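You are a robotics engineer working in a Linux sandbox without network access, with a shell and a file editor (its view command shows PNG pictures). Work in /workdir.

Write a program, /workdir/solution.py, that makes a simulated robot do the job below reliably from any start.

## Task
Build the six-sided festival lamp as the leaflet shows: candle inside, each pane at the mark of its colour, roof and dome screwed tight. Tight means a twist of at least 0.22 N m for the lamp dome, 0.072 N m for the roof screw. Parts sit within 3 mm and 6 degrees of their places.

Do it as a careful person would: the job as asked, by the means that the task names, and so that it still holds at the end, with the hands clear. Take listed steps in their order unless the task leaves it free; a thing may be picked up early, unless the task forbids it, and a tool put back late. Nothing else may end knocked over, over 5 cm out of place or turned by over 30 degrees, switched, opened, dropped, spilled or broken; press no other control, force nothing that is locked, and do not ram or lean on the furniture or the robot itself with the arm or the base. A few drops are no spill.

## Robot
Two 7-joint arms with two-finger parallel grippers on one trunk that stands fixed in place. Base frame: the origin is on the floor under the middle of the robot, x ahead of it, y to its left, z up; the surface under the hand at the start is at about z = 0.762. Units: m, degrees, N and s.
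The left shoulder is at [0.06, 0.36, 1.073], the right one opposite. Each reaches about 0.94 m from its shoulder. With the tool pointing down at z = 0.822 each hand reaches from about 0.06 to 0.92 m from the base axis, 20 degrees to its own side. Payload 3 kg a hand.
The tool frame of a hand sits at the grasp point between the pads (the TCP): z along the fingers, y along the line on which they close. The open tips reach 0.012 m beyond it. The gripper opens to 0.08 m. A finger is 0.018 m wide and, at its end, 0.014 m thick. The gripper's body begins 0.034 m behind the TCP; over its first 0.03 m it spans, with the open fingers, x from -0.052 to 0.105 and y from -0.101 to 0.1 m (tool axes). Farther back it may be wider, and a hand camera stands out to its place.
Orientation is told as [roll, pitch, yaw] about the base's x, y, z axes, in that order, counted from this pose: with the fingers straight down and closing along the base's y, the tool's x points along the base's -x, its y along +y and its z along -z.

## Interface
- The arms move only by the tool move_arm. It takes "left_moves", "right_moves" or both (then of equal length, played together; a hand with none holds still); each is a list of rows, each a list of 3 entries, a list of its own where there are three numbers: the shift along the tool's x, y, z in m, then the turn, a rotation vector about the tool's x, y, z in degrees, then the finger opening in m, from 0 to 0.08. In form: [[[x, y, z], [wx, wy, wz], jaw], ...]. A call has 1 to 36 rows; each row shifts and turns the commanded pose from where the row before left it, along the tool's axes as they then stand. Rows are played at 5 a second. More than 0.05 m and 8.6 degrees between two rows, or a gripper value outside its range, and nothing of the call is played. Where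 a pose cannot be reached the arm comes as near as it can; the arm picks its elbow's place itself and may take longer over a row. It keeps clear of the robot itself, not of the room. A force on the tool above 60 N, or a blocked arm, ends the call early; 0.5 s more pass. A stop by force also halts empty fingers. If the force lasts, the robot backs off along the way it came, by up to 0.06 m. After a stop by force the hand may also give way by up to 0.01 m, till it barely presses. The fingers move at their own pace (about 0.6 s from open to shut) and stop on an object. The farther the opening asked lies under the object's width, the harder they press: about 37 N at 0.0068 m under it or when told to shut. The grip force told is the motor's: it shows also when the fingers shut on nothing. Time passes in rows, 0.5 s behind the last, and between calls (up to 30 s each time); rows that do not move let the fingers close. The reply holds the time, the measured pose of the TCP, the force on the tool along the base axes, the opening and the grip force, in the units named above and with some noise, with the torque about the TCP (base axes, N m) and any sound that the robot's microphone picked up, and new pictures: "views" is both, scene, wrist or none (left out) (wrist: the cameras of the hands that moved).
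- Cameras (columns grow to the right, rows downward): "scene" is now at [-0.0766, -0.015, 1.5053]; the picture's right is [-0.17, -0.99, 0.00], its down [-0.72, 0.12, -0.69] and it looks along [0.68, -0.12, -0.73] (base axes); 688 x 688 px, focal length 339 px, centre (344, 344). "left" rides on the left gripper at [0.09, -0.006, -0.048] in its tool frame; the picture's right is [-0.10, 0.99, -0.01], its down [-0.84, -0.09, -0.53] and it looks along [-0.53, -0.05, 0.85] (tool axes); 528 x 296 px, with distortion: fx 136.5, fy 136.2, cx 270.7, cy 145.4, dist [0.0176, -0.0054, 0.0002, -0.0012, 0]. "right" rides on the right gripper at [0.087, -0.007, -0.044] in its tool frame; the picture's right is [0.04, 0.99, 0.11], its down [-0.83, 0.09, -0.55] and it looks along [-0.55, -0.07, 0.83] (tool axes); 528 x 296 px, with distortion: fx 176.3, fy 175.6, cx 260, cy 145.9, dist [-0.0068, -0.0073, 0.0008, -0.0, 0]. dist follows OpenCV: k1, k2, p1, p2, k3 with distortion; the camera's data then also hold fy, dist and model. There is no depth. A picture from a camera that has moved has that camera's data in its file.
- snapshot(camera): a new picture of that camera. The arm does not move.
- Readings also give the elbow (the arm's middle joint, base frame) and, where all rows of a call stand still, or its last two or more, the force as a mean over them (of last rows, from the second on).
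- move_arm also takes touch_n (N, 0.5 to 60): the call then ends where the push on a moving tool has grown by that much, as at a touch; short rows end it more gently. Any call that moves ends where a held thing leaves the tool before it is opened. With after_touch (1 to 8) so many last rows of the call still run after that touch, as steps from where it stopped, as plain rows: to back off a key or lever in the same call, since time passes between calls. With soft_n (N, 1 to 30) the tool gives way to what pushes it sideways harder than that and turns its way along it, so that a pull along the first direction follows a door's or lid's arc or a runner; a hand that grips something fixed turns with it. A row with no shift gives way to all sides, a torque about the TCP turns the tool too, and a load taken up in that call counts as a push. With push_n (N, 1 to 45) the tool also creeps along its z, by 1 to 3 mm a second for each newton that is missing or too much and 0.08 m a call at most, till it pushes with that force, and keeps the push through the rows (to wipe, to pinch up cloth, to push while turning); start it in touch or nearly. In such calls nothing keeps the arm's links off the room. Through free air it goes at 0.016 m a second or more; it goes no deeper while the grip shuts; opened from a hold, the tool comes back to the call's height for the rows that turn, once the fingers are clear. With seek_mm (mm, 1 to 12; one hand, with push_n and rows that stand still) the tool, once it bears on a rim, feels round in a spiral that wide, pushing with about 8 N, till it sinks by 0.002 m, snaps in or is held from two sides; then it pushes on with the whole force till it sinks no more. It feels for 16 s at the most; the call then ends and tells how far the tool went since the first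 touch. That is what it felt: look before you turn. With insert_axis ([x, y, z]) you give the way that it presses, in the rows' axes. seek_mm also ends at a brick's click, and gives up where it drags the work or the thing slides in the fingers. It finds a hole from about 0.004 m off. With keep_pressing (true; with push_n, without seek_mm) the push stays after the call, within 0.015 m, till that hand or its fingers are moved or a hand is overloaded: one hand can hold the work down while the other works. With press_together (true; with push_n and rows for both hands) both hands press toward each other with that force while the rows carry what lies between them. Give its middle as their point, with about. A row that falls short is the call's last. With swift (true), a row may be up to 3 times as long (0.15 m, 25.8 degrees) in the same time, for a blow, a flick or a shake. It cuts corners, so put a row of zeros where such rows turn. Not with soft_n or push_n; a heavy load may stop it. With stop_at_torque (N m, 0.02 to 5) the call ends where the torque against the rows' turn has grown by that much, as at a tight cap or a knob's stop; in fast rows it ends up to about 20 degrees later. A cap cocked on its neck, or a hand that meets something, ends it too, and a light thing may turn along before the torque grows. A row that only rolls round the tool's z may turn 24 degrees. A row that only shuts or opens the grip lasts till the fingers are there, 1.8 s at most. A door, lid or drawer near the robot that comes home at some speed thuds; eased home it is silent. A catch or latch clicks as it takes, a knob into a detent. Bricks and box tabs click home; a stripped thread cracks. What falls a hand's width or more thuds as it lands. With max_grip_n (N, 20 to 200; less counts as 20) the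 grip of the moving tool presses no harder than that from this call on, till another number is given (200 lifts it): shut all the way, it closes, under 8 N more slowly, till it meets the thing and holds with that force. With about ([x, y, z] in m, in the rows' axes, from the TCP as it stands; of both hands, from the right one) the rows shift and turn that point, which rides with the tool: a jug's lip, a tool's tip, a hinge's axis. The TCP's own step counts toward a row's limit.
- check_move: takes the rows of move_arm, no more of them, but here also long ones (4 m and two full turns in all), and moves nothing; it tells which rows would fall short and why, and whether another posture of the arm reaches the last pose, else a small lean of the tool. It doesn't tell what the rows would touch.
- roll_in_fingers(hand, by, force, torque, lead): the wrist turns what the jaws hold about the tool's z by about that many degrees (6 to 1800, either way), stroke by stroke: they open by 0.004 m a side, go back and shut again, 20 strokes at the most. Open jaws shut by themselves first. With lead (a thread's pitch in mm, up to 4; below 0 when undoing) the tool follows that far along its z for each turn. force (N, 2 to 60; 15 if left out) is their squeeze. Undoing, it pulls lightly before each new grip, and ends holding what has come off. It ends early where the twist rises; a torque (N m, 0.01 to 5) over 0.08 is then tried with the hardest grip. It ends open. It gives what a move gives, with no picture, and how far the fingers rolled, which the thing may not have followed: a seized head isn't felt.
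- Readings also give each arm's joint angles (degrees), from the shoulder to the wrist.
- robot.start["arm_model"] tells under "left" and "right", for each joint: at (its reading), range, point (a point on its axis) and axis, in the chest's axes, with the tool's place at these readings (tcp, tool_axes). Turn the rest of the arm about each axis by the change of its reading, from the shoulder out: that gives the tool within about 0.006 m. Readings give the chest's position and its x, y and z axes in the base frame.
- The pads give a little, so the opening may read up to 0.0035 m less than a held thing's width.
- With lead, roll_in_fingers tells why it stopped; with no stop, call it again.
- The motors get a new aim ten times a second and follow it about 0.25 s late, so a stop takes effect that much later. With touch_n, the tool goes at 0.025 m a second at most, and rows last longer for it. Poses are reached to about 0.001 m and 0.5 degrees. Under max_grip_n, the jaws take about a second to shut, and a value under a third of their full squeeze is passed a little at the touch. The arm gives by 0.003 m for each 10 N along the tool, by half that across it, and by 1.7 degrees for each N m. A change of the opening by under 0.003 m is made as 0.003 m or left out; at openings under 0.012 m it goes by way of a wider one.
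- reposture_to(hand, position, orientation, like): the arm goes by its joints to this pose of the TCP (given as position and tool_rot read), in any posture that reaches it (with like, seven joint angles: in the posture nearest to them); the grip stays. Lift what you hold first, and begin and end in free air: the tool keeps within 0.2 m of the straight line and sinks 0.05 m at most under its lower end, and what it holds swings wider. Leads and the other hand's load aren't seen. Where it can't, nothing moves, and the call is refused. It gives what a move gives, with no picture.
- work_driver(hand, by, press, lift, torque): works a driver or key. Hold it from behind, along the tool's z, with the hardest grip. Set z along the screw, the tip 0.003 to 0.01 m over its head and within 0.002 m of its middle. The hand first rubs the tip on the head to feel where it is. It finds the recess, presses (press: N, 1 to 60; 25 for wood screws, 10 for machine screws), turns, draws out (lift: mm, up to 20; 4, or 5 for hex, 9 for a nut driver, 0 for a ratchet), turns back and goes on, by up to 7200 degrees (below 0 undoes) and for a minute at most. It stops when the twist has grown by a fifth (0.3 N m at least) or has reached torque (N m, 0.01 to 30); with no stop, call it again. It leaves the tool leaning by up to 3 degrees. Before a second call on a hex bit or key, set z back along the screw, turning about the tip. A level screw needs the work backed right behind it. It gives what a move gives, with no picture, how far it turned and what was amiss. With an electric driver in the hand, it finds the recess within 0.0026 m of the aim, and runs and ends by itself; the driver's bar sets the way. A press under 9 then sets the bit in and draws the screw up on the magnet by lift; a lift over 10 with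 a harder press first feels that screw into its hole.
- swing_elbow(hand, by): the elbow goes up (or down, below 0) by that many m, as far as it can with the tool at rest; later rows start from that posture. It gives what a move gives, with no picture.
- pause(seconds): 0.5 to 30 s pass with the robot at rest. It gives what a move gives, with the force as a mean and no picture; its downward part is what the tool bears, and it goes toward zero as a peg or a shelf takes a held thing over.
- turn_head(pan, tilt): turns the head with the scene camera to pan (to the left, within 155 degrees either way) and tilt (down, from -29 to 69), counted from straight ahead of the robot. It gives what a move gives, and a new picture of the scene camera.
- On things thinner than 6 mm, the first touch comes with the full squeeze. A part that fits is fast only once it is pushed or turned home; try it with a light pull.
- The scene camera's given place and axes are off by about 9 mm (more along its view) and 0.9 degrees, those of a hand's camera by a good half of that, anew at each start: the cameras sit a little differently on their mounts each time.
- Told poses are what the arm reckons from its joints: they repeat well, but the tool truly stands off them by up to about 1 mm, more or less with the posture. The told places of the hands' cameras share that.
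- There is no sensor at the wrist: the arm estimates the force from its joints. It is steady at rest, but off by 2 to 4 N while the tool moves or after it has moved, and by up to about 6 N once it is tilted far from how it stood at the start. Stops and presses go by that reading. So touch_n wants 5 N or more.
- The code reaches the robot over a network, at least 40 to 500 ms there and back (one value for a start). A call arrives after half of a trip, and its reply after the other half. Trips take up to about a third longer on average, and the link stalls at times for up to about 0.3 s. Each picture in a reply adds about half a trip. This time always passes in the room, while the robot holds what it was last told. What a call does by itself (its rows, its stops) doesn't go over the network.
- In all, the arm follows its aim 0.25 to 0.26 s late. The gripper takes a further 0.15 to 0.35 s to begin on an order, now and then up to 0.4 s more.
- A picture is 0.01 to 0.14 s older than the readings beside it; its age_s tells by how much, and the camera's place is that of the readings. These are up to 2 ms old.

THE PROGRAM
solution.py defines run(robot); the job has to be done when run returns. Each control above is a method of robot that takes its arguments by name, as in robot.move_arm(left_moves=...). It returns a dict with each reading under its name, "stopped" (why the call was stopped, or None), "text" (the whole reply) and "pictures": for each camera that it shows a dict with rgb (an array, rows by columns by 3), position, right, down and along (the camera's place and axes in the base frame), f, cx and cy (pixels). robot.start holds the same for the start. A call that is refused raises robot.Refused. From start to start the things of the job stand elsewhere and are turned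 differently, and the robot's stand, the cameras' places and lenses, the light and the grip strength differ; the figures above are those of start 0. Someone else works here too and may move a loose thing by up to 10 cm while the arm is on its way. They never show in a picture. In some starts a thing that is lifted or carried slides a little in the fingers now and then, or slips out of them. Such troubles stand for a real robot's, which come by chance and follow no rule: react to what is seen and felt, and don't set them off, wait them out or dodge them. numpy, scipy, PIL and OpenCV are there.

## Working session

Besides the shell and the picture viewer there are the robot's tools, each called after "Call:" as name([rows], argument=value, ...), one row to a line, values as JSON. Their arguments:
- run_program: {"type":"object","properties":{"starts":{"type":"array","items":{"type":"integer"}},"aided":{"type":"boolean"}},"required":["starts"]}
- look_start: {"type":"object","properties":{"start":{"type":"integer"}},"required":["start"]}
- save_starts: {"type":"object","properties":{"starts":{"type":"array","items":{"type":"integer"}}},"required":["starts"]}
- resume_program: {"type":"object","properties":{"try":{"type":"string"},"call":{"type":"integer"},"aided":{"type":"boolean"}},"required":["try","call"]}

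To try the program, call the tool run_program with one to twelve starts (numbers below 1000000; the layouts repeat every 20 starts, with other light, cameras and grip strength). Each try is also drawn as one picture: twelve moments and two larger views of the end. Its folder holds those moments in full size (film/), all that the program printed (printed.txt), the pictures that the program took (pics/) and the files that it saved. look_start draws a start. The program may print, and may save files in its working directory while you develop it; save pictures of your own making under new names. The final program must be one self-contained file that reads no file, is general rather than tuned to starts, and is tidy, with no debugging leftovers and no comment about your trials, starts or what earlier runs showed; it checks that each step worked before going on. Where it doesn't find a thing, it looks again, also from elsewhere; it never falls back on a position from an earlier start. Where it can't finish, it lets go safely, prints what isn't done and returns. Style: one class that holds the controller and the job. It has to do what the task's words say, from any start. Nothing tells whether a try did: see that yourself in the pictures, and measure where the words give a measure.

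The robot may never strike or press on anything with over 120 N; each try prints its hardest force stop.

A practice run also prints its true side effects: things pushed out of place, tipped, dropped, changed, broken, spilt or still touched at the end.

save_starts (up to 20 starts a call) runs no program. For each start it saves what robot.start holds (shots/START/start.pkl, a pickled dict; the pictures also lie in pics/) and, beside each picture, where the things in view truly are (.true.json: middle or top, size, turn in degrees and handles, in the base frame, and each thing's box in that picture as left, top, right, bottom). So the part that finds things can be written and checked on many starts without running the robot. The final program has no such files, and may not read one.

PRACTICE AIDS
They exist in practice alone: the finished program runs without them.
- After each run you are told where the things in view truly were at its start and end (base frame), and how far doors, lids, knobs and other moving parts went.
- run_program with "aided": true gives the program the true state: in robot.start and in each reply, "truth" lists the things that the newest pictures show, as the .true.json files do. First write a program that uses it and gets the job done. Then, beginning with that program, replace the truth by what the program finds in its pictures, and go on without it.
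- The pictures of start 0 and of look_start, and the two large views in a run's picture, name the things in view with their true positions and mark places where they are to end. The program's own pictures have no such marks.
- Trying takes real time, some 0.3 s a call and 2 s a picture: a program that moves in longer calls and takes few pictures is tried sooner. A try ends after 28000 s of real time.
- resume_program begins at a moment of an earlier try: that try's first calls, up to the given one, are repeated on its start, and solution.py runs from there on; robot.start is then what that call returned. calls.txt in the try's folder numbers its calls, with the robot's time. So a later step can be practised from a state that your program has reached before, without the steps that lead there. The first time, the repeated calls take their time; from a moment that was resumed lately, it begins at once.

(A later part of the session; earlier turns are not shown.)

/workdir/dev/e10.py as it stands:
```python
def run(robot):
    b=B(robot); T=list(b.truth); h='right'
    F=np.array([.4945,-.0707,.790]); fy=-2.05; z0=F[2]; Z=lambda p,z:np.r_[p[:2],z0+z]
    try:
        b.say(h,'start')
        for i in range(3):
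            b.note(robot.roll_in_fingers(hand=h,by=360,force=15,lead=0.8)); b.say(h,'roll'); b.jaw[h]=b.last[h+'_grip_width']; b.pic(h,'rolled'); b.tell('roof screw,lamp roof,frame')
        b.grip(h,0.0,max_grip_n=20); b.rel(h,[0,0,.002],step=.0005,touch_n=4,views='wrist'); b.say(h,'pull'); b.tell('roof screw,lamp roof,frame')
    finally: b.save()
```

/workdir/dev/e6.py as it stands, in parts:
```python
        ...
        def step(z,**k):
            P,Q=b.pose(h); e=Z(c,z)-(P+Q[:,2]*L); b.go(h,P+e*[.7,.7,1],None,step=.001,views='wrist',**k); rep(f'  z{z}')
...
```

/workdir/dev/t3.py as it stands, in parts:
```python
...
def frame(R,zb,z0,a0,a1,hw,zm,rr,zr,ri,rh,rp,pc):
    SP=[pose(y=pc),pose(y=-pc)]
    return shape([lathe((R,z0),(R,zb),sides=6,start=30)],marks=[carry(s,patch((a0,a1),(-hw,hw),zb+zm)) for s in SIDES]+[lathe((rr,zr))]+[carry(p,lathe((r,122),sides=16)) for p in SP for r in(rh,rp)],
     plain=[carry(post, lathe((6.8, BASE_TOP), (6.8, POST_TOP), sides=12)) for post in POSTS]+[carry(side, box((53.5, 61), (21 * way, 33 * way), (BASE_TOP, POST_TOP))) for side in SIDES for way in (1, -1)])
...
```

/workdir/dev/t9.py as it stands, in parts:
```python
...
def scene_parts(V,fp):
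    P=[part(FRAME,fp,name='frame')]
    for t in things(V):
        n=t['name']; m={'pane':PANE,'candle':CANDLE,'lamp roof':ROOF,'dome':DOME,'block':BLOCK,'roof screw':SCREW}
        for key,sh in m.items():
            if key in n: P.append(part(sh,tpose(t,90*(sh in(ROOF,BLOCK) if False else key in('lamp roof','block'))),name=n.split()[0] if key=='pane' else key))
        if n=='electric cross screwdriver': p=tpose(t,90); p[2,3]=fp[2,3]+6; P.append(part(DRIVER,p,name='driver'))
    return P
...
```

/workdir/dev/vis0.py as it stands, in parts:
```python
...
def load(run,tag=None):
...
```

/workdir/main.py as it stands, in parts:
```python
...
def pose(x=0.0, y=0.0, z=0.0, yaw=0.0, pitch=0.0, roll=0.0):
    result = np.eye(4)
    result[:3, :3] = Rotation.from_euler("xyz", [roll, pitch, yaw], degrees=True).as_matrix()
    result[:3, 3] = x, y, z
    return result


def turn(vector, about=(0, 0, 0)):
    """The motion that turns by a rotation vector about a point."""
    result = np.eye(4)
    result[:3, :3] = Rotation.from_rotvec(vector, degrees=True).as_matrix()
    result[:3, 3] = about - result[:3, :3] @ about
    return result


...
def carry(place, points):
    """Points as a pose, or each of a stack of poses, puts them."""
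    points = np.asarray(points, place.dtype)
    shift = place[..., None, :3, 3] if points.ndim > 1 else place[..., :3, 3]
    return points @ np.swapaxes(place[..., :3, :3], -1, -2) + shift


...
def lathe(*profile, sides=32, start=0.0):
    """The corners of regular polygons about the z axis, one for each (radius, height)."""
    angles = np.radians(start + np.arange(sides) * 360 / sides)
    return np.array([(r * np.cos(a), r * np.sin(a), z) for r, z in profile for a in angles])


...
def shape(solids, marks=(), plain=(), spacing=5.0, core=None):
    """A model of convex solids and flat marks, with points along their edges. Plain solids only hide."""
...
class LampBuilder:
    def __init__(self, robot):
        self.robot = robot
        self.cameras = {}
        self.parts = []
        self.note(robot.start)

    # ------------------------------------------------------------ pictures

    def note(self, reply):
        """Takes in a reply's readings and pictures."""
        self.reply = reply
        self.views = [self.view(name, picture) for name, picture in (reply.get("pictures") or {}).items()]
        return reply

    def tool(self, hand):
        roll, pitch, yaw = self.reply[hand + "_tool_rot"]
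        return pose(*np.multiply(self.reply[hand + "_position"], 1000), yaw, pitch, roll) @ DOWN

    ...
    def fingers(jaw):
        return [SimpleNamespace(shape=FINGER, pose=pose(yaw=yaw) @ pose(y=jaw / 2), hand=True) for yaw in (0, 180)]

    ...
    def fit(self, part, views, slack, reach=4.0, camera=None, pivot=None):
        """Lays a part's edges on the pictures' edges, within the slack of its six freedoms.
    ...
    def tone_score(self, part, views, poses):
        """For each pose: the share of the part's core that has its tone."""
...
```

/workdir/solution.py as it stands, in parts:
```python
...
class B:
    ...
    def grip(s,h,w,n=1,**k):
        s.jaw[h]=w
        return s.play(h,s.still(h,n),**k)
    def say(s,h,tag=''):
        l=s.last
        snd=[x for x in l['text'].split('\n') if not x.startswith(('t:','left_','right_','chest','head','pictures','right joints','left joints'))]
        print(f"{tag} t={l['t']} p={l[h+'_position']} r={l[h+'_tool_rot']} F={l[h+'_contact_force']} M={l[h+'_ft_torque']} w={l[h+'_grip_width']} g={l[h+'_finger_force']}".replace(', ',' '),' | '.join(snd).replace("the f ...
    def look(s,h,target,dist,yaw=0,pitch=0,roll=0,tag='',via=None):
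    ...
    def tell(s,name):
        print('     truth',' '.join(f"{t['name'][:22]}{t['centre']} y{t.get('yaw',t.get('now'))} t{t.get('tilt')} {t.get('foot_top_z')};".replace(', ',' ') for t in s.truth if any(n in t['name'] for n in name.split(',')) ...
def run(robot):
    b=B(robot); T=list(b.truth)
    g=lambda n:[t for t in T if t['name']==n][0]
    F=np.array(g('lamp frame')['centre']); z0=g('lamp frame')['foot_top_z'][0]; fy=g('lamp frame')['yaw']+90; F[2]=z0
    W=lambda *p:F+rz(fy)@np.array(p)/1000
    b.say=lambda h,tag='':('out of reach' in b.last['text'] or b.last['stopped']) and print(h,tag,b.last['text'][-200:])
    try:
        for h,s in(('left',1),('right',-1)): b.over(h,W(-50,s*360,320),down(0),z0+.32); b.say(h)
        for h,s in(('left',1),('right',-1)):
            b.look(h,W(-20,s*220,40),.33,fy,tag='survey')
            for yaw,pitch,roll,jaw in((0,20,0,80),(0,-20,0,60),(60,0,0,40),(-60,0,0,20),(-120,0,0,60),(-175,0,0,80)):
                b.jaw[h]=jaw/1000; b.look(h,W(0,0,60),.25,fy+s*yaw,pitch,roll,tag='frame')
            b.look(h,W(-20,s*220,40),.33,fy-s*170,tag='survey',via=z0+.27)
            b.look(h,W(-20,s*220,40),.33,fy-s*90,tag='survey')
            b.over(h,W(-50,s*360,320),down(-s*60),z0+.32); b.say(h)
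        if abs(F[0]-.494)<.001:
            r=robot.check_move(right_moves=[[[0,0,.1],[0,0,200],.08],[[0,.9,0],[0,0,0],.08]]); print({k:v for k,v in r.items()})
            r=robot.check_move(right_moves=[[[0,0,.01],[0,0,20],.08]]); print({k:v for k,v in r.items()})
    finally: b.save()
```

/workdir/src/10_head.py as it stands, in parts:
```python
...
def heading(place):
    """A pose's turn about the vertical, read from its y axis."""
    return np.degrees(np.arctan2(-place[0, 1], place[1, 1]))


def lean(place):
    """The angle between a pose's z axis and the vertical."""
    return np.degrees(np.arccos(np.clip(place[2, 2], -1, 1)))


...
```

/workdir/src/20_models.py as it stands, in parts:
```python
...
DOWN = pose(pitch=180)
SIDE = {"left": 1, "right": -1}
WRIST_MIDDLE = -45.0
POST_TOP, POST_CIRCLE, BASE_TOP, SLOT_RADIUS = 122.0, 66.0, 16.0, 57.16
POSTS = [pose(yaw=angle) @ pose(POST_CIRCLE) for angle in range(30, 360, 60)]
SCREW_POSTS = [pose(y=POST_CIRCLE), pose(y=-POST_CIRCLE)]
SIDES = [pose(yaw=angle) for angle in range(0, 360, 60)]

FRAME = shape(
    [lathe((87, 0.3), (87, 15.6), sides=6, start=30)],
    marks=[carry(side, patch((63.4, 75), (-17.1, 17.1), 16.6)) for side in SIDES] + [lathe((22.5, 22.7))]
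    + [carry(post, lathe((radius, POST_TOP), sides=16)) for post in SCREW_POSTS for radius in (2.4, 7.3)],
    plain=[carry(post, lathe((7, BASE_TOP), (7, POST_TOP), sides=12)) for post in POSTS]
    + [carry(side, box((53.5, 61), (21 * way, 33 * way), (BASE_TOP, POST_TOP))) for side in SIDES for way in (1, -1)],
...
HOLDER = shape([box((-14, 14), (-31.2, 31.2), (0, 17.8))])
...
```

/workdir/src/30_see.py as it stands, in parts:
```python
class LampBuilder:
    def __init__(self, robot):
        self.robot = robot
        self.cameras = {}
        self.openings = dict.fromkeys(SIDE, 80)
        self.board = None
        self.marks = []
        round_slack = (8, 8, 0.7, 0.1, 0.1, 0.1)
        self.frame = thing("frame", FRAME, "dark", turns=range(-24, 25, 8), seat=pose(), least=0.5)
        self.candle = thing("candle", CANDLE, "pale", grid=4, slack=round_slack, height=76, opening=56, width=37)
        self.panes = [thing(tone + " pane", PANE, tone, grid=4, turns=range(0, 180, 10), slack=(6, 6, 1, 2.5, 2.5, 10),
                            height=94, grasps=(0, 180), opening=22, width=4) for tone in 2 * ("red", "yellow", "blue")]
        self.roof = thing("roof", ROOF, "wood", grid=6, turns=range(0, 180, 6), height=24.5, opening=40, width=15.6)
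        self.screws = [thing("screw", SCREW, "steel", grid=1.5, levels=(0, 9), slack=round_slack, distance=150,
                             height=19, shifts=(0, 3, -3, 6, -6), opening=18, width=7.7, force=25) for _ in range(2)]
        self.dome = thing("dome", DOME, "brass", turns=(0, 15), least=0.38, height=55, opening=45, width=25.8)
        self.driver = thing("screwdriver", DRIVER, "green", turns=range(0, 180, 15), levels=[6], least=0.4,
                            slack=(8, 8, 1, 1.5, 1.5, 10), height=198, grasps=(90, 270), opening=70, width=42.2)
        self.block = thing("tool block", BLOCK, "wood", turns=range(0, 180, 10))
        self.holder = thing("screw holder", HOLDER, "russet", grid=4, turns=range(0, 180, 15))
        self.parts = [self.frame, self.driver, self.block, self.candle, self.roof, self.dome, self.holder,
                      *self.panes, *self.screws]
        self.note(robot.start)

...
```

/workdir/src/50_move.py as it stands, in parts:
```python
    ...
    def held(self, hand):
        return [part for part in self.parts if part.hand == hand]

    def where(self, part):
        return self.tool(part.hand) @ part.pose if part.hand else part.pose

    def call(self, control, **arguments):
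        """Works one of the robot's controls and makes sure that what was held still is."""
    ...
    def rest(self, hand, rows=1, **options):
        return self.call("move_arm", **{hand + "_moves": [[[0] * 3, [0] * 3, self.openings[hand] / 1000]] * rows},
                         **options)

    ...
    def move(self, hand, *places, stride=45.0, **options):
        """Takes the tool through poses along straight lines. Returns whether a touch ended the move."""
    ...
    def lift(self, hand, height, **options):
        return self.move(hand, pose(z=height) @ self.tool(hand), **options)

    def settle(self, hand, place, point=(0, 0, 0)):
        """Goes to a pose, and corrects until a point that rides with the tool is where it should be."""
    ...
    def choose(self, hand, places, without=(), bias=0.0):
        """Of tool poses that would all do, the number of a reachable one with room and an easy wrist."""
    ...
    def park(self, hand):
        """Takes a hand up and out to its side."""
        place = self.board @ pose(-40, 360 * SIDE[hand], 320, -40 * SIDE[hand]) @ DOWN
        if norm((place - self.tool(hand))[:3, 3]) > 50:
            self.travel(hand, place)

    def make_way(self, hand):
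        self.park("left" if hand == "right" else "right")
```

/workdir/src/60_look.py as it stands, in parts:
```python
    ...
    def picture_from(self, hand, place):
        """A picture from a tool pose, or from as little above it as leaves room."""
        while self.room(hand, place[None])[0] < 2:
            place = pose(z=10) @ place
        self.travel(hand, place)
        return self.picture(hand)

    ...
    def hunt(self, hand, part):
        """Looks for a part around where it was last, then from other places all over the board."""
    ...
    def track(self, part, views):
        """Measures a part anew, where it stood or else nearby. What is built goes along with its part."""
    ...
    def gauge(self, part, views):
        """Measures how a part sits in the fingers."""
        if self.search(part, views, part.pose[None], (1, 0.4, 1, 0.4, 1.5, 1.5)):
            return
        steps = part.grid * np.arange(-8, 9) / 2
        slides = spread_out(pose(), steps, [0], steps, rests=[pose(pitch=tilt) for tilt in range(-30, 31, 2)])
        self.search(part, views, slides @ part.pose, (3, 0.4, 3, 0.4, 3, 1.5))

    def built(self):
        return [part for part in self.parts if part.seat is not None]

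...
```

```bash
cd /workdir && cat > src/70_handle.py <<'EOF'

    # ------------------------------------------------------------ taking and putting

    def approach(self, hand, target, options, height, without=(), bias=0.0):
        """Hovers over the best of some tool poses, given in a target's axes, and measures target and load there.

        Returns the number of that pose, once the target is seen where it was taken to be.
        """
        for _ in range(4):
            if target.pose is None:
                self.hunt(hand, target)
            before = target.pose
            best = self.choose(hand, before @ options, [target, *without], bias)
            hover = pose(z=height) @ before @ options[best]
            views = [self.picture_from(hand, place) for place in (hover @ pose(0, 35, -15), hover)]
            for part in self.held(hand):
                self.gauge(part, views)
            if self.track(target, views) and abs(carry(target.pose - before, target.shape.corners)).max() < 8:
                return best
        raise RuntimeError(f"the {target.name} isn't where it was seen")

    def pick(self, hand, part):
        """Takes a part from above and lifts it, unless the hand has it already."""
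        if part.hand:
            return
        self.openings[hand] = part.opening
        grasps = list(product(part.grasps, part.shifts))
        options = np.array([pose(z=part.height, yaw=yaw) @ pose(shift) @ DOWN for yaw, shift in grasps])
        height = part.shape.corners[:, 2].max() + 24 - part.height
        best = self.approach(hand, part, options, height, self.under(part), [-abs(shift) / 20 for _, shift in grasps])
        grasp = part.pose @ options[best]
        self.settle(hand, grasp @ pose(z=6 - height))
        if self.move(hand, grasp, stride=3, touch_n=5):
            self.lift(hand, 0.7)
        short = (self.tool(hand) - grasp)[2, 3]
        if short < 5:
            self.grip(hand, 0, max_grip_n=part.force)
        if abs(self.jaw(hand) - part.width) > 2.5:
            self.grip(hand, part.opening)
            self.lift(hand, height, stride=10)
            raise RuntimeError(f"the fingers missed the {part.name}")
        part.spot, part.pose, part.hand = part.pose, pose(z=short) @ inv(options[best]), hand
        self.lift(hand, 75, stride=12)

    def under(self, part):
        """The holder, if a part stands in it."""
        if part.pose is None or self.holder.pose is None:
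            return []
        return [self.holder] * bool((abs(inv(self.holder.pose) @ part.pose)[:2, 3] < HOLDER.corners.max(0)[:2]).all())

    def aim(self, part, target, seats, height):
        """Brings a held part over one of its possible seats, given in a target's axes. Returns that seat."""
        seats = np.array(seats)
        return seats[self.approach(part.hand, target, seats @ inv(part.pose), height, self.built())]

    def bring(self, part, place):
        self.settle(part.hand, place @ inv(part.pose), part.pose[:3, 3])

    def lower(self, part, goal, gap, step, tolerance=2.5):
        """Lowers a held part into its place; where it lands on a rim, it tries a step or two to each side."""
        rings = [lathe((step * ring, 0), sides=max(1, 6 * ring)) for ring in range(3)]
        for x, y, _ in np.vstack(rings):
            self.bring(part, pose(x, y, gap) @ goal)
            self.lift(part.hand, -gap - 4, stride=1.5, touch_n=6)
            above = (self.where(part) - goal)[2, 3]
            if above < tolerance:
                return
            gap = above + 2.5
            self.lift(part.hand, 2.5)
        raise RuntimeError(f"the {part.name} doesn't go into its place")

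    def let_go(self, part, seat=None):
        """Opens the fingers and draws them up and off a part. With a seat, the part now belongs to the lamp."""
        hand = part.hand
        part.pose, part.hand, part.seat = self.where(part), None, seat
        self.grip(hand, part.opening)
        self.lift(hand, part.shape.corners[:, 2].max() + 30 - part.height, stride=15)

    def confirm(self, hand, part):
        """Looks whether a part that was let go stands in its seat."""
        views = [self.picture_from(hand, self.tool(hand) @ pose(0, 35, -15))]
        self.checked = part.name, self.fit(part, views, (1, 1, 1, 0.5, 0.5, 1)), self.tone_score(part, views, part.pose[None])[0]
        part.pose = self.frame.pose @ part.seat
EOF
cat > src/80_job.py <<'EOF'

    # ------------------------------------------------------------ the job

    def fit_candle(self):
        self.make_way("right")
        self.pick("right", self.candle)
        seat = self.aim(self.candle, self.frame, [pose(z=BASE_TOP, yaw=yaw) for yaw in range(0, 360, 30)], 122)
        goal = self.frame.pose @ seat
        self.bring(self.candle, pose(z=115) @ goal)
        self.lower(self.candle, goal, 14, 1.3)
        self.let_go(self.candle, seat)
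        self.confirm("right", self.candle)

    def fit_pane(self, side):
        self.make_way("left")
        pane = max((pane for pane in self.panes if pane.tone == self.marks[side] and pane.seat is None),
                   key=lambda pane: (pane.hand is not None, pane.pose is None))
        self.pick("left", pane)
        seats = [SIDES[side] @ pose(SLOT_RADIUS, 0, BASE_TOP, yaw) for yaw in (90, 270)]
        seat = self.aim(pane, self.frame, seats, 122)
        try:
            self.thread(pane, seat)
        except RuntimeError:
            self.lift("left", self.frame.pose[2, 3] + 235 - self.tool("left")[2, 3], stride=8)
            raise
        self.let_go(pane, seat)
        self.confirm("left", pane)

    def thread(self, pane, seat):
        """Slides a pane down its grooves: tilted, a corner first against a post without insert, then upright."""
        hand, mouth = pane.hand, self.frame.pose @ seat @ pose(z=POST_TOP - BASE_TOP)
        way = min((1, -1), key=lambda way: abs(carry(seat, (25 * way, 0, 0))[1]))
        corner = np.array([25.5 * way, 0, 0])

        def leaning(offset, depth, tilt):
            return mouth @ pose(offset * way, 0, -depth) @ turn((0, tilt * way, 0), corner) @ inv(pane.pose)

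        def reached(depth):
            x, _, z = carry(inv(mouth) @ self.where(pane), corner) - corner
            if -z < depth:
                raise RuntimeError(f"the {pane.name} catches {-z:.0f} mm down its grooves")
            return x * way

        self.settle(hand, leaning(-2.5, -5, 7), carry(pane.pose, corner))
        self.move(hand, leaning(-2.5, 3, 7), stride=3, touch_n=6)
        reached(2)
        self.move(hand, leaning(1.5, 3, 7), stride=1, touch_n=6)
        self.lift(hand, -5.5, stride=1, touch_n=8)
        offset = reached(7)
        self.move(hand, *[leaning(offset, 8.5, tilt) for tilt in (5, 3, 1, 0)], touch_n=8)
        self.move(hand, leaning(offset + 0.5, 20, 0), stride=2, touch_n=8)
        offset = reached(18) - 0.3
        self.move(hand, leaning(offset, 98, 0), stride=5, touch_n=10)
        reached(95)
        self.move(hand, leaning(offset, 111, 0), stride=2, touch_n=8)
        reached(POST_TOP - BASE_TOP - 2.5)

    def fit_roof(self):
        self.make_way("right")
        self.pick("right", self.roof)
        seat = self.aim(self.roof, self.frame, [pose(z=ROOF_SEAT, yaw=yaw) for yaw in (0, 180)], 30)
        self.lower(self.roof, self.frame.pose @ seat, 11, 1.0)
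        self.let_go(self.roof, seat)
        self.confirm("right", self.roof)

    def start_screw(self, number):
        """Stands a screw in its hole and gives it a first turn with the fingers."""
        hand, screw = "right", self.screws[number]
        hole = inv(self.roof.seat) @ SCREW_POSTS[number] @ pose(z=POST_TOP - 1)
        if screw.pose is None:
            self.hunt(hand, screw)
        self.pick(hand, screw)
        seat = self.aim(screw, self.roof, [hole @ pose(yaw=yaw) for yaw in range(0, 360, 30)], 22)
        goal = self.roof.pose @ seat
        self.lower(screw, goal, 9, 0.8)
        screw.pose, screw.hand = self.where(screw), None
        self.grip(hand, screw.opening)
        self.settle(hand, pose(*carry(goal, (0, 0, 21)), heading(self.tool(hand))) @ DOWN)
        self.call("roll_in_fingers", hand=hand, by=360, force=15, lead=0.8)
        self.grip(hand, 0, max_grip_n=screw.force)
        fast = self.jaw(hand) > 5 and self.lift(hand, 3, stride=0.5, touch_n=4)
        if not fast:
            screw.pose, screw.hand = inv(pose(z=20) @ DOWN), hand
            self.lift(hand, 20, stride=5)
            raise RuntimeError("the screw's thread didn't take")
        screw.pose, screw.hand = inv(self.tool(hand)) @ goal, hand
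        self.let_go(screw, self.roof.seat @ seat)

    def drive_screw(self, number):
        hand, screw = "right", self.screws[number]
        self.pick(hand, self.driver)
        head = inv(self.roof.seat) @ screw.seat @ pose(z=13)
        seat = self.aim(self.driver, self.roof, [head @ pose(yaw=yaw) for yaw in range(0, 360, 30)], 16)
        self.bring(self.driver, self.roof.pose @ seat @ pose(z=5))
        stopped = self.call("work_driver", hand=hand, by=7200, press=12, lift=4)
        tip = (inv(self.frame.pose) @ self.where(self.driver))[2, 3]
        self.lift(hand, 25, stride=4)
        if "twist" not in (stopped or "") or tip > 128.5:
            raise RuntimeError("the screw isn't tight yet")
        screw.seat = SCREW_POSTS[number] @ pose(z=117)

    def return_driver(self):
        if not self.driver.hand:
            self.pick("right", self.driver)
        seat = self.aim(self.driver, self.block, [pose(z=6, yaw=heading(inv(self.block.pose) @ self.driver.spot))], 80)
        goal = self.block.pose @ seat
        self.lower(self.driver, goal, 70, 2.0, 4)
        self.let_go(self.driver)

    def fit_dome(self):
        self.pick("right", self.dome)
        seat = self.aim(self.dome, self.roof, [pose(z=14, yaw=yaw) for yaw in range(0, 360, 30)], 38)
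        self.lower(self.dome, self.roof.pose @ seat, 26, 1.2)
        self.dome.pose, self.dome.hand, self.dome.seat = self.where(self.dome), None, self.roof.seat @ seat

    def tighten_dome(self):
        """Rolls the dome down its thread, then twists it on while pressing, so that the lamp stays put."""
        hand = "right"
        for _ in range(4):
            if self.call("roll_in_fingers", hand=hand, by=1080, force=20, lead=1.25, torque=0.3):
                break
        self.openings[hand] = self.dome.opening
        self.rest(hand, 3)
        free = self.reply[hand + "_ft_torque"][2]
        self.grip(hand, 0, max_grip_n=200)
        self.rest(hand, 8, push_n=25)
        for _ in range(30):
            self.call("move_arm", right_moves=[[[0, 0, 0], [0, 0, 1], 0]] + 5 * [[[0, 0, 0], [0, 0, 0], 0]], push_n=25)
            twist = self.reply[hand + "_ft_torque"][2] - free
            if twist > 0.45:
                break
        self.grip(hand, self.dome.opening)
        self.lift(hand, 50, stride=15)
        if twist <= 0.45:
            raise RuntimeError("the dome isn't tight yet")

    def withdraw(self):
        """Puts back what is still held, and takes both hands clear."""
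        for hand in SIDE:
            self.park(hand)

    def steps(self):
        return [("finding the parts", self.survey), ("the candle", self.fit_candle),
                *[(f"the {name} pane", self.fit_pane, side) for side, name in PANE_ORDER],
                ("the roof", self.fit_roof),
                *[(f"starting screw {number + 1}", self.start_screw, number) for number in (0, 1)],
                *[(f"tightening screw {number + 1}", self.drive_screw, number) for number in (0, 1)],
                ("putting the screwdriver back", self.return_driver),
                ("the dome", self.fit_dome), ("tightening the dome", self.tighten_dome)]

    def attempt(self, name, step, *arguments):
        for _ in range(4):
            try:
                step(*arguments)
                return True
            except (RuntimeError, self.robot.Refused) as trouble:
                print(f"Trouble with {name}: {trouble}")
        return False

    def build(self):
        steps = self.steps()
        while steps and self.attempt(*steps[0]):
            steps.pop(0)
        self.attempt("clearing the hands", self.withdraw)
        print("Not done: " + ", ".join(step[0] for step in steps) if steps else "The lamp is built.")


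def run(robot):
    LampBuilder(robot).build()
EOF
python - <<'EOF'
p='/workdir/src/20_models.py'; s=open(p).read()
s=s.replace("POST_TOP, POST_CIRCLE, BASE_TOP, SLOT_RADIUS = 122.0, 66.0, 16.0, 57.16","POST_TOP, POST_CIRCLE, BASE_TOP, SLOT_RADIUS, ROOF_SEAT = 122.0, 66.0, 16.0, 57.16, 116.0")
s=s.replace('''range(0, 360, 60)]

FRAME''','''range(0, 360, 60)]
PANE_ORDER = [(3, "front"), (0, "back"), (4, "front right"), (1, "back left"), (2, "front left"), (5, "back right")]

FRAME''')
open(p,'w').write(s)
EOF
cat > dev/hook.py <<'EOF'


# ======== DEV HOOK (not part of the final program)
import pickle as _pk, sys as _sys, time as _time, traceback as _tb
RESUME = None
STOP_AFTER = None
def _six(T): return np.r_[T[:3,3],Rotation.from_matrix(T[:3,:3]).as_euler('xyz',degrees=True)].round(1).tolist()
class _Spy:
    def __init__(s, robot): s.r=robot; s.start=robot.start; s.Refused=robot.Refused; s.n=0; s.log=open('log.txt','w'); s.rec=[]; s.keep('start',{},robot.start); s.truth=robot.start.get('truth')
    def say(s,*a): print(*a,file=s.log,flush=True)
    def keep(s,name,kw,rep):
        r=dict(rep); r['pictures']={c:{k:v for k,v in p.items() if k!='rgb'} for c,p in (rep.get('pictures') or {}).items()}; s.rec.append((name,kw,r))
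    def __getattr__(s,name):
        f=getattr(s.r,name)
        def g(**kw):
            s.n+=1; st=[x.name for x in _tb.extract_stack()[:-1] if x.name not in('call','w','run','build','attempt','<module>','<listcomp>','step')][-4:]
            try: rep=f(**kw)
            except s.Refused as e: s.say(s.n,name,'REFUSED',e); s.rec.append((name,kw,None)); raise
            s.keep(name,kw,rep); s.truth=rep.get('truth') or s.truth
            if name=='check_move':
                if 'short' in rep['text']: s.say(s.n,'check',rep['text'][:150])
                return rep
            h=kw.get('hand') or ('left' if 'left_moves' in kw else 'right')
            x=' | '.join(x for x in rep['text'].split('\n') if not x.startswith(('t:','left_','right_','chest','head','pictures','truth'))).replace("the force on the tool changed by as much as was asked; the commanded pose now lies on the row's line, as far along as the tool got",'TOUCH')
            s.say(s.n,f"t{rep['t']:.0f}",h[0],'>'.join(st),(np.array(rep[h+'_position'])*1000).round(1).tolist(),rep[h+'_tool_rot'],'F',rep[h+'_contact_force'],'Mz',rep[h+'_ft_torque'][2],f"w{rep[h+'_grip_width']*1000:.1f}",'PIC' if rep.get('pictures') else '',x[:330])
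            return rep
        return g
def run(robot):
    spy=_Spy(robot); b=LampBuilder(spy); t0=_time.time(); sc=[]
    def true(p):
        key={'screw':'roof screw','roof':'lamp roof','screwdriver':'electric cross screwdriver'}.get(p.name,p.name.replace(' pane',' mosaic pane'))
        T=[t for t in spy.truth or [] if t['name'].endswith(key) and 'foot_top_z' in t]
        if not T or p.pose is None: return ''
        W=b.where(p); z=p.shape.corners[:,2].max()/2 if p.name!='screwdriver' else 153; c=carry(W,(0,0,z)); t=min(T,key=lambda t:norm(np.array(t['centre'])*1000-c))
        return f"err {(c-np.array(t['centre'])*1000).round(1).tolist()} yaw {(heading(W)-t['yaw']+45)%90-45:.1f} lean {lean(W):.1f}/{t['tilt']}"
    b.trace=lambda p,v,s: sc.append(round(float(s),2))
    def wrap(name):
        f=getattr(b,name)
        def w(p,*a,**k):
            sc.clear(); t=_time.time(); r=f(p,*a,**k); spy.say('   ',name,p.name,'HELD' if p.hand else '',r,sorted(sc)[::-1][:4],_six(p.pose) if p.pose is not None else None,true(p),f'{_time.time()-t:.1f}s'); return r
        setattr(b,name,w)
    wrap('search')
    steps=b.steps(); att=b.attempt; first=0
    if RESUME:
        S=_pk.load(open(RESUME,'rb')); first=S.pop('_k'); spy.n=S.pop('_n')
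        for p,q in zip(b.parts,S.pop('_parts')): p.__dict__.update(q)
        b.__dict__.update(S)
    names=[s[0] for s in steps]; b.steps=lambda: steps[first:STOP_AFTER]
    def attempt(name,*a):
        if name in names:
            k=names.index(name); S={x:getattr(b,x) for x in b.__dict__ if x in('cameras','openings','board','marks','driver_turn')}
            _pk.dump({**S,'_k':k,'_n':spy.n,'_parts':[{x:getattr(p,x) for x in('pose','hand','spot','seat')} for p in b.parts]},open(f'state{k}.pkl','wb'))
            spy.say(f'=== {k} {name} (call {spy.n})')
        r=att(name,*a)
        for x in('votes','checked'):
            if hasattr(b,x): spy.say('   ',x,np.array(getattr(b,x)).tolist()); delattr(b,x)
        if name==names[0]: spy.say('   ',b.marks,[(h,b.cameras[h].error.round(1).tolist(),b.cameras[h].white.round(2).tolist()) for h in SIDE])
        return r
    b.attempt=attempt
    import builtins
    globals()['print']=lambda *a,**k: builtins.print(*a,**k) if k else (builtins.print(f'[{spy.n}]',*a),spy.say('!!!',*a))
    try: b.build()
    except Exception: print(_tb.format_exc()[-900:])
    finally:
        _pk.dump(spy.rec,open('rec.pkl','wb')); print(f"sim {b.reply['t']:.0f}s real {_time.time()-t0:.0f}s")
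EOF
cat > mk.sh <<'EOF'
#!/bin/bash
# mk.sh [final] | [resume-state-file|-] [stop-after]
cd /workdir; cat src/*.py > main.py
if [ "$1" = final ]; then cp main.py solution.py; else cat main.py dev/hook.py > solution.py
[ -n "$1" ] && [ "$1" != - ] && echo "RESUME = '$1'" >> solution.py
[ -n "$2" ] && echo "STOP_AFTER = $2" >> solution.py; fi
python -c "import solution" && echo built
EOF
chmod +x mk.sh; ./mk.sh; sed -n 1,12p dev/e10.py | cut -c1-220
```

```text
built
def run(robot):
    b=B(robot); T=list(b.truth); h='right'
    F=np.array([.4945,-.0707,.790]); fy=-2.05; z0=F[2]; Z=lambda p,z:np.r_[p[:2],z0+z]
    try:
        b.say(h,'start')
        for i in range(3):
            b.note(robot.roll_in_fingers(hand=h,by=360,force=15,lead=0.8)); b.say(h,'roll'); b.jaw[h]=b.last[h+'_grip_width']; b.pic(h,'rolled'); b.tell('roof screw,lamp roof,frame')
        b.grip(h,0.0,max_grip_n=20); b.rel(h,[0,0,.002],step=.0005,touch_n=4,views='wrist'); b.say(h,'pull'); b.tell('roof screw,lamp roof,frame')
    finally: b.save()
```

Call:
run_program(starts=[14], aided=true)

```text
start 14: the program ran to its end; ended at 882 s after 487 calls; force stops 1, the hardest at 60 N; side effects: none; picture: runs/026_start14/film.png
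truly, at the start (base frame, m): red mosaic pane middle [0.57, 0.097, 0.842], turned 170.0 degrees; blue mosaic pane middle [0.574, 0.216, 0.842], turned 17.0 degrees; yellow mosaic pane middle [0.494, 0.098, 0.842], turned -1.0 degrees; red mosaic pane middle [0.39, 0.103, 0.842], turned 15.0 degrees; blue mosaic pane middle [0.484, 0.219, 0.842], turned 167.0 degrees; yellow mosaic pane middle [0.404, 0.225, 0.842], turned 168.0 degrees; battery candle middle [0.402, -0.202, 0.838], turned 104.0 degrees; lamp roof middle [0.375, -0.369, 0.808], turned 145.0 degrees; roof screw middle [0.345, -0.196, 0.805], turned 113.0 degrees; roof screw middle [0.344, -0.226, 0.805], turned 66.0 degrees; lamp dome middle [0.532, -0.292, 0.825], turned 41.0 degrees; electric cross screwdriver middle [0.547, -0.409, 0.949], turned -92.0 degrees; way bar (green end pushed in: it drives in; red: o middle [0.542, -0.408, 0.898], slid to 0.005 (shut -0.005, open 0.005); electric cross screwdriver shaft middle [0.548, -0.408, 0.845], turned to -0.0 degrees (shut 0.0, open 360.0); tool block middle [0.548, -0.408, 0.825], turned -92.0 degrees; lamp frame middle [0.494, -0.071, 0.851], turned -92.0 degrees
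truly, at the end (base frame, m): red mosaic pane middle [0.438, -0.069, 0.858], turned 89.0 degrees; blue mosaic pane middle [0.465, -0.119, 0.858], turned 149.0 degrees; yellow mosaic pane middle [0.522, -0.12, 0.858], turned -151.0 degrees; red mosaic pane middle [0.552, -0.072, 0.858], turned 89.0 degrees; blue mosaic pane middle [0.524, -0.022, 0.858], turned 149.0 degrees; yellow mosaic pane middle [0.468, -0.02, 0.858], turned 29.0 degrees; battery candle middle [0.495, -0.07, 0.854], turned 104.0 degrees; lamp roof middle [0.495, -0.07, 0.924], turned 89.0 degrees; lamp dome middle [0.495, -0.07, 0.951], turned 15.0 degrees; electric cross screwdriver middle [0.546, -0.405, 0.949], turned -92.0 degrees; way bar (green end pushed in: it drives in; red: o middle [0.542, -0.406, 0.898], slid to 0.005 (shut -0.005, open 0.005); electric cross screwdriver shaft middle [0.548, -0.408, 0.845], turned to -3678.8 degrees (shut 0.0, open 360.0); tool block middle [0.548, -0.408, 0.825], turned -92.0 degrees
truly, parts that move: way bar (green end pushed in: it drives in; red: o slides from -5 (shut) to 5 (open) mm: 5 at the start, 5 to 5 on the way, 5 at the end; electric cross screwdriver shaft turns from 0 (shut) to 360 (open) degrees: -0 at the start, -3678.8 to -0 on the way, -3678.8 at the end
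[430] Trouble with the dome: the fingers missed the dome
[448] Trouble with the dome: the dome slipped out of the fingers
[487] The lamp is built.
[487] sim 882s real 1413s
```

View /workdir/runs/026_start14/film.png

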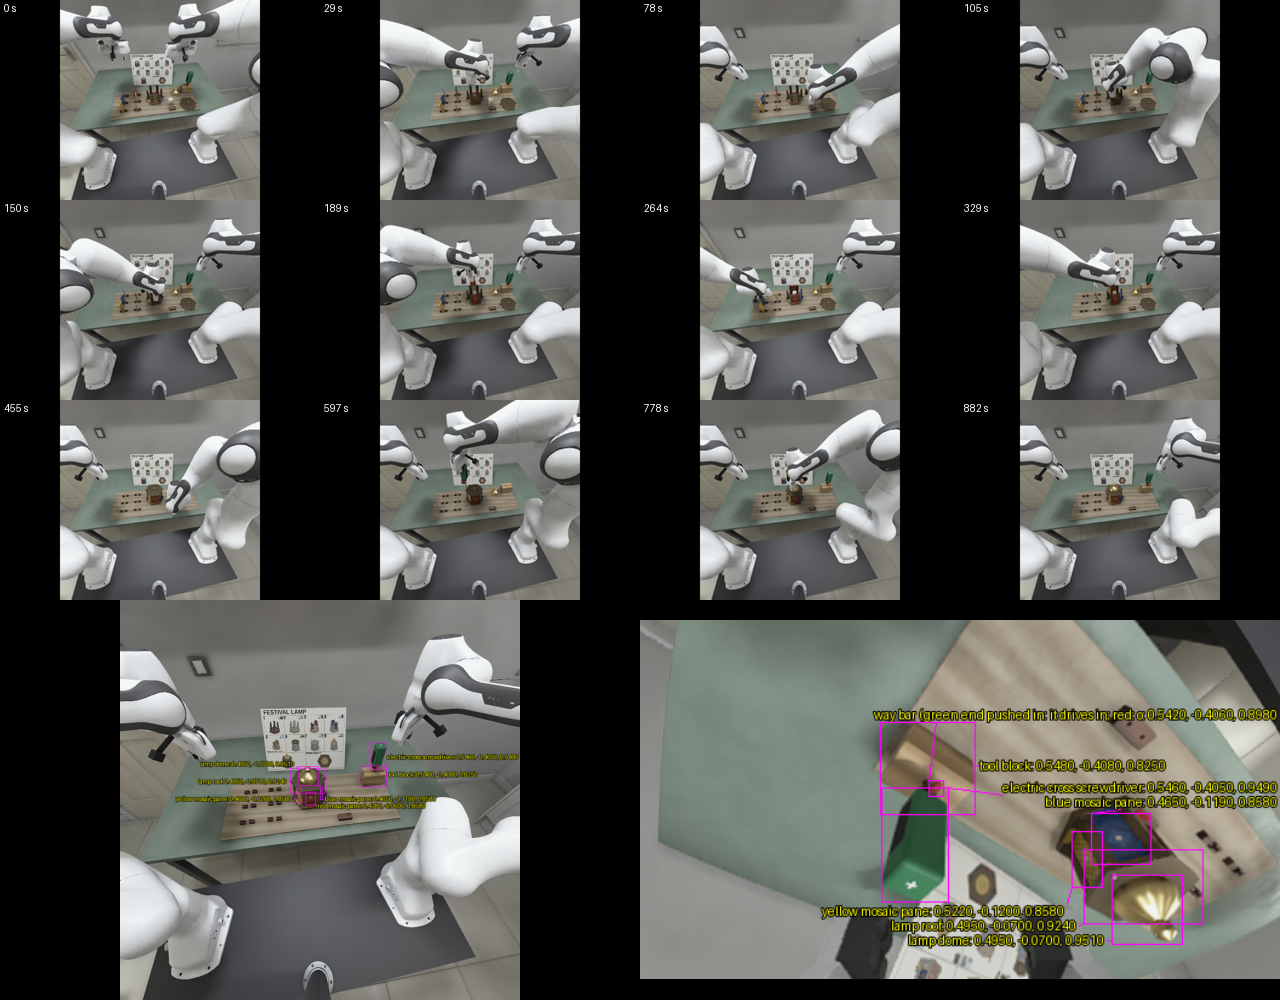

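```bash
cd /workdir; L=runs/026_start14/log.txt; grep -E "search|checked|votes|\[\(" $L | sed -E 's/\[[-0-9., ]{30,}\] err/err/; s/, /,/g; s/    search //; s/True //' | cut -c1-110
```

```text
frame  [0.73,0.72,0.72,0.72] err [14.2,2.1,8.8] yaw 0.3 lean 0.0/0 1.1s
red pane  [0.86,0.86,0.86,0.86] err [-0.7,-0.8,0.2] yaw -0.2 lean 0.3/0 0.7s
yellow pane  [0.76,0.75,0.71,0.7] err [0.2,-0.6,0.5] yaw 0.7 lean 0.1/0 0.6s
blue pane  [0.72,0.72,0.72,0.62] err [-0.5,0.3,-0.1] yaw -1.1 lean 0.3/0 0.6s
red pane  [0.82,0.81,0.8,0.35] err [0.0,-0.8,0.0] yaw 0.3 lean 0.3/0 0.6s
yellow pane  [0.71,0.7,0.7,0.69] err [0.2,-0.5,0.0] yaw -0.7 lean 0.2/0 0.7s
blue pane  [0.63,0.63,0.52,0.47] err [-0.3,0.4,0.0] yaw 0.6 lean 0.5/0 0.6s
screwdriver  [0.69,0.69,0.26,0.25] err [-0.3,0.9,-0.1] yaw -0.2 lean 0.3/0 0.5s
tool block  [0.88,0.42,0.42,0.41] err [0.2,0.7,0.1] yaw -0.1 lean 0.0/0 1.2s
candle  [0.88,0.88,0.88,0.26] err [0.7,-0.1,0.1] yaw -15.9 lean 0.0/0 0.4s
roof  [0.74,0.63,0.63,0.27] err [0.5,0.6,0.3] yaw 0.4 lean 0.1/0 1.6s
dome  [0.69,0.68,0.24,0.23] err [-0.1,1.0,0.1] yaw 44.8 lean 0.0/0 0.4s
screw holder  [0.86,0.71,0.58,0.57] [345.1,-210.8,790.6,-0.0,0.0,-2.0]  0.5s
    votes [[52.0,0.0,0.0],[0.0,0.0,63.0],[0.0,58.0,0.0],[60.0,0.0,0.0],[0.0,0.0,60.0],[0.0,57.0,0.0]]
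    ['red','blue','yellow','red','blue','yellow'] [('left',[-0.8,1.1,2.3,-0.1,-0.9,-0.4],[1.0299999713897705,1
candle  [0.68] err [0.4,-0.4,-0.0] yaw -15.9 lean 0.1/0 0.1s
candle HELD [0.68] err [0.5,-0.3,0.1] yaw -15.4 lean 1.1/1 0.1s
frame  [0.73] err [0.9,0.6,-0.5] yaw 0.1 lean 0.1/0 0.1s
    checked ['candle','0.8333333333333334','0.8461538461538461']
red pane  [0.78] err [-0.1,-0.8,-0.5] yaw -0.1 lean 0.2/0 0.1s
red pane HELD [0.69] err [-0.5,-0.7,0.2] yaw 0.1 lean 0.9/1 0.1s
frame  [0.76] err [0.3,-0.3,-0.8] yaw 0.2 lean 0.1/0 0.1s
    checked ['red pane','0.8','0.4']
red pane  [0.72] err [-0.3,-0.3,0.1] yaw -0.2 lean 0.3/0 0.1s
red pane HELD [0.77] err [-0.4,-0.1,0.4] yaw 0.4 lean 0.3/0 0.1s
frame  [0.74] err [0.3,-0.9,-0.6] yaw 0.5 lean 0.1/0 0.1s
    checked ['red pane','0.8787878787878788','0.8']
blue pane  [0.71] err [-0.2,0.4,0.2] yaw -0.2 lean 0.3/0 0.1s
blue pane HELD [0.75] err [-0.4,-0.6,0.5] yaw -0.4 lean 0.2/0 0.1s
frame  [0.72] err [1.0,-0.3,-0.8] yaw 0.3 lean 0.2/0 0.1s
    checked ['blue pane','0.7037037037037037','0.4444444444444444']
blue pane  [0.78] err [0.0,0.3,-0.5] yaw -0.1 lean 0.2/0 0.1s
blue pane HELD [0.78] err [-0.6,-0.1,0.3] yaw 0.5 lean 0.2/0 0.1s
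frame  [0.71] err [0.5,-0.5,-0.6] yaw 0.3 lean 0.2/0 0.1s
    checked ['blue pane','0.75','0.8']
yellow pane  [0.8] err [0.0,-0.2,-0.1] yaw -0.2 lean 0.1/0 0.1s
yellow pane HELD [0.77] err [0.2,-0.4,0.2] yaw 0.1 lean 0.2/0 0.1s
frame  [0.78] err [-0.5,-0.5,-0.4] yaw 0.2 lean 0.2/0 0.1s
    checked ['yellow pane','0.75','0.6666666666666666']
yellow pane  [0.83] err [0.1,-0.4,-0.1] yaw -0.5 lean 0.1/0 0.1s
yellow pane HELD [0.8] err [-1.1,-0.2,0.0] yaw -0.4 lean 0.0/0 0.1s
frame  [0.7] err [-2.3,-0.0,-1.0] yaw -0.2 lean 0.2/0 0.1s
    checked ['yellow pane','0.5428571428571428','0.8']
roof  [0.78] err [0.2,-0.1,0.4] yaw 0.4 lean 0.0/0 0.1s
roof HELD [0.82] err [0.5,-0.1,0.5] yaw 0.4 lean 0.2/0 0.1s
frame  [0.67] err [0.8,1.8,-0.4] yaw 1.3 lean 0.2/0 0.1s
    checked ['roof','0.7962085308056872','0.8461538461538461']
screw  [0.65,0.64,0.64,0.57] err [0.3,0.3,0.7] yaw -24.9 lean 0.0/0 1.0s
screw  [0.69] err [0.7,0.3,0.8] yaw -24.9 lean 0.0/0 0.1s
screw HELD [0.58] err [-0.2,0.1,0.2] yaw -25.5 lean 0.6/1 0.1s
roof  [0.77] err [-0.2,0.7,0.3] yaw -0.5 lean 0.1/0 0.1s
screw  [0.56,0.54,0.52,0.28] err [0.3,0.2,0.9] yaw 22.1 lean 0.0/0 1.0s
screw  [0.6] err [0.2,-0.1,0.8] yaw 22.1 lean 0.0/0 0.1s
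screw HELD [0.63] err [0.3,-0.1,0.4] yaw 22.3 lean 0.9/0 0.1s
roof  [0.79] err [0.6,0.4,0.5] yaw -0.3 lean 0.1/0 0.1s
screwdriver  [0.89] err [0.2,0.6,-0.0] yaw 0.3 lean 0.8/1 0.1s
screwdriver HELD [0.66] err [-0.5,0.6,1.3] yaw -0.3 lean 0.5/0 0.1s
roof  [0.76] err [0.4,0.6,-0.2] yaw 0.2 lean 0.1/0 0.1s
screwdriver HELD [0.68] err [0.1,0.9,0.2] yaw 0.3 lean 0.4/0 0.1s
roof  [0.69] err [-0.2,0.4,1.1] yaw 0.2 lean 0.1/0 0.1s
screwdriver HELD [0.65] err [-0.3,-0.4,1.2] yaw 0.3 lean 0.2/1 0.1s
tool block  [0.8] err [0.3,0.8,-0.6] yaw 0.0 lean 0.1/0 0.1s
dome  [0.68] err [-0.0,-0.4,0.5] yaw 43.8 lean 0.0/0 0.1s
dome  False [0.06] err [-0.0,-57.4,0.5] yaw 42.8 lean 0.0/0 0.1s
dome  [0.61,0.24,0.23,0.22] err [-0.0,0.5,0.9] yaw -16.6 lean 0.0/0 0.2s
dome  [0.68] err [-0.2,0.5,0.7] yaw -15.4 lean 0.1/0 0.1s
dome  [0.71,0.71,0.71,0.28] err [-0.3,0.5,0.1] yaw -44.6 lean 0.0/0 0.5s
dome  [0.64] err [-0.2,0.1,0.8] yaw 44.9 lean 0.0/0 0.1s
dome HELD [0.63] err [-0.1,0.2,0.6] yaw 44.1 lean 1.4/0 0.1s
roof  [0.73] err [-0.1,0.4,0.2] yaw 0.0 lean 0.1/0 0.1s
```

```bash
cd /workdir && L=runs/026_start14/log.txt; grep -E "^4(2[5-9]|[3-8][0-9]) " $L | grep -v -E "picture|settle" | sed 's/, /,/g' | cut -c1-330
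```

```text
427 t703 r _run_code>fit_dome>pick>move [532.5,-291.0,845.3] [0.2,0.0,-50.5] F [1.9,-1.5,0.6] Mz 0.08 w44.9  right joints allow a turn about the tool's z of: [100.0,-270.0] | stops so far: 1,the hardest at 60 N
428 t704 r fit_dome>pick>grip>rest [532.8,-291.1,845.3] [0.2,0.0,-50.5] F [1.7,-1.5,0.9] Mz 0.06 w0.0  right joints allow a turn about the tool's z of: [100.0,-270.0] | stops so far: 1,the hardest at 60 N
429 t706 r fit_dome>pick>grip>rest [532.8,-291.1,845.3] [0.2,0.0,-50.5] F [1.7,-1.4,1.0] Mz 0.06 w45.2  right joints allow a turn about the tool's z of: [100.0,-270.0] | stops so far: 1,the hardest at 60 N
430 t707 r fit_dome>pick>lift>move [532.0,-291.3,884.3] [0.2,0.0,-50.5] F [1.1,-0.8,-0.1] Mz -0.08 w45.2  right joints allow a turn about the tool's z of: [100.0,-260.0] | stops so far: 1,the hardest at 60 N
446 t729 r _run_code>fit_dome>pick>move [531.8,-233.0,845.0] [-0.3,0.0,71.5] F [1.3,-1.3,-0.2] Mz 0.12 w45.2  right joints allow a turn about the tool's z of: [160.0,-200.0] | stops so far: 1,the hardest at 60 N
447 t730 r fit_dome>pick>grip>rest [531.7,-233.0,844.9] [0.2,0.1,71.5] F [1.1,-1.0,0.3] Mz 0.22 w25.5  right joints allow a turn about the tool's z of: [160.0,-200.0] | stops so far: 1,the hardest at 60 N
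448 t732 r fit_dome>pick>lift>move [532.1,-233.3,920.3] [0.1,0.1,71.5] F [1.5,0.3,-0.9] Mz -0.03 w0.0  right joints allow a turn about the tool's z of: [170.0,-200.0] | stops so far: 1,the hardest at 60 N | stopped in row 7 (right hand): the held thing left the tool; the commanded pose is now the measured one
465 t759 r _run_code>fit_dome>pick>move [531.4,-237.3,845.2] [-0.2,-0.1,90.7] F [0.7,0.0,0.5] Mz -0.01 w44.5  right joints allow a turn about the tool's z of: [180.0,-180.0] | stops so far: 1,the hardest at 60 N
466 t761 r fit_dome>pick>grip>rest [531.3,-237.5,845.2] [-0.2,0.0,91.0] F [0.2,0.3,0.7] Mz -0.03 w25.8  right joints allow a turn about the tool's z of: [180.0,-180.0] | stops so far: 1,the hardest at 60 N
467 t763 r fit_dome>pick>lift>move [531.4,-237.3,920.2] [-0.2,0.0,91.1] F [1.3,0.0,0.5] Mz 0.12 w25.8  right joints allow a turn about the tool's z of: [190.0,-180.0] | stops so far: 1,the hardest at 60 N
478 t778 r fit_dome>lower>lift>move [494.6,-70.6,975.1] [-0.4,-1.5,76.0] F [-0.2,-2.1,-2.5] Mz -0.05 w25.8  right joints allow a turn about the tool's z of: [160.0,-210.0] | stops so far: 1,the hardest at 60 N | stopped in row 20 (right hand): TOUCH
479 t843 r _run_module_as_main>_run_code>tighten_dome [495.0,-69.8,972.8] [1.0,0.0,-55.0] F [0.9,-1.0,0.5] Mz 0.08 w40.1  stops so far: 1,the hardest at 60 N | fingers rolled: 1030.0 | strokes: 7
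480 t868 r _run_module_as_main>_run_code>tighten_dome [494.3,-69.4,972.7] [-0.6,-0.1,121.0] F [0.6,-1.0,-1.3] Mz 0.02 w38.8  stops so far: 1,the hardest at 60 N | fingers rolled: 53.0 | strokes: 2 | stopped: the twist at the wrist rose to the torque asked for
481 t870 r _run_module_as_main>_run_code>tighten_dome>rest [494.3,-69.4,972.7] [-0.6,-0.1,121.0] F [0.5,-0.8,-1.3] Mz 0.02 w44.9  right joints allow a turn about the tool's z of: [200.0,-160.0] | stops so far: 1,the hardest at 60 N
482 t872 r _run_code>tighten_dome>grip>rest [494.3,-69.4,972.8] [-0.7,-0.1,121.1] F [0.5,-1.1,-0.4] Mz 0.07 w24.8  right joints allow a turn about the tool's z of: [200.0,-160.0] | stops so far: 1,the hardest at 60 N
483 t874 r _run_module_as_main>_run_code>tighten_dome>rest [494.3,-69.3,972.8] [-0.7,-0.1,121.1] F [-3.5,-7.4,25.0] Mz 0.09 w24.5  right joints allow a turn about the tool's z of: [200.0,-160.0] | stops so far: 1,the hardest at 60 N
484 t876 r _run_module_as_main>_run_code>tighten_dome [494.4,-69.2,972.7] [-0.8,-0.1,121.0] F [-3.4,-7.7,25.3] Mz 0.52 w24.5  right joints allow a turn about the tool's z of: [200.0,-170.0] | stops so far: 1,the hardest at 60 N
485 t877 r _run_code>tighten_dome>grip>rest [494.3,-69.3,972.8] [-0.8,-0.1,121.1] F [0.3,-1.1,-0.7] Mz -0.01 w44.5  right joints allow a turn about the tool's z of: [200.0,-170.0] | stops so far: 1,the hardest at 60 N
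486 t879 r _run_code>tighten_dome>lift>move [494.5,-69.0,1013.3] [-0.9,-0.1,120.1] F [0.3,0.0,-1.4] Mz -0.07 w44.5  right joints allow a turn about the tool's z of: [240.0,-170.0] | stops so far: 1,the hardest at 60 N
487 t882 r withdraw>park>travel>move [442.4,-429.5,1111.3] [-0.1,0.3,38.0] F [0.0,0.6,-0.4] Mz -0.03 w44.5  right joints allow a turn about the tool's z of: [160.0,-220.0] | stops so far: 1,the hardest at 60 N
```

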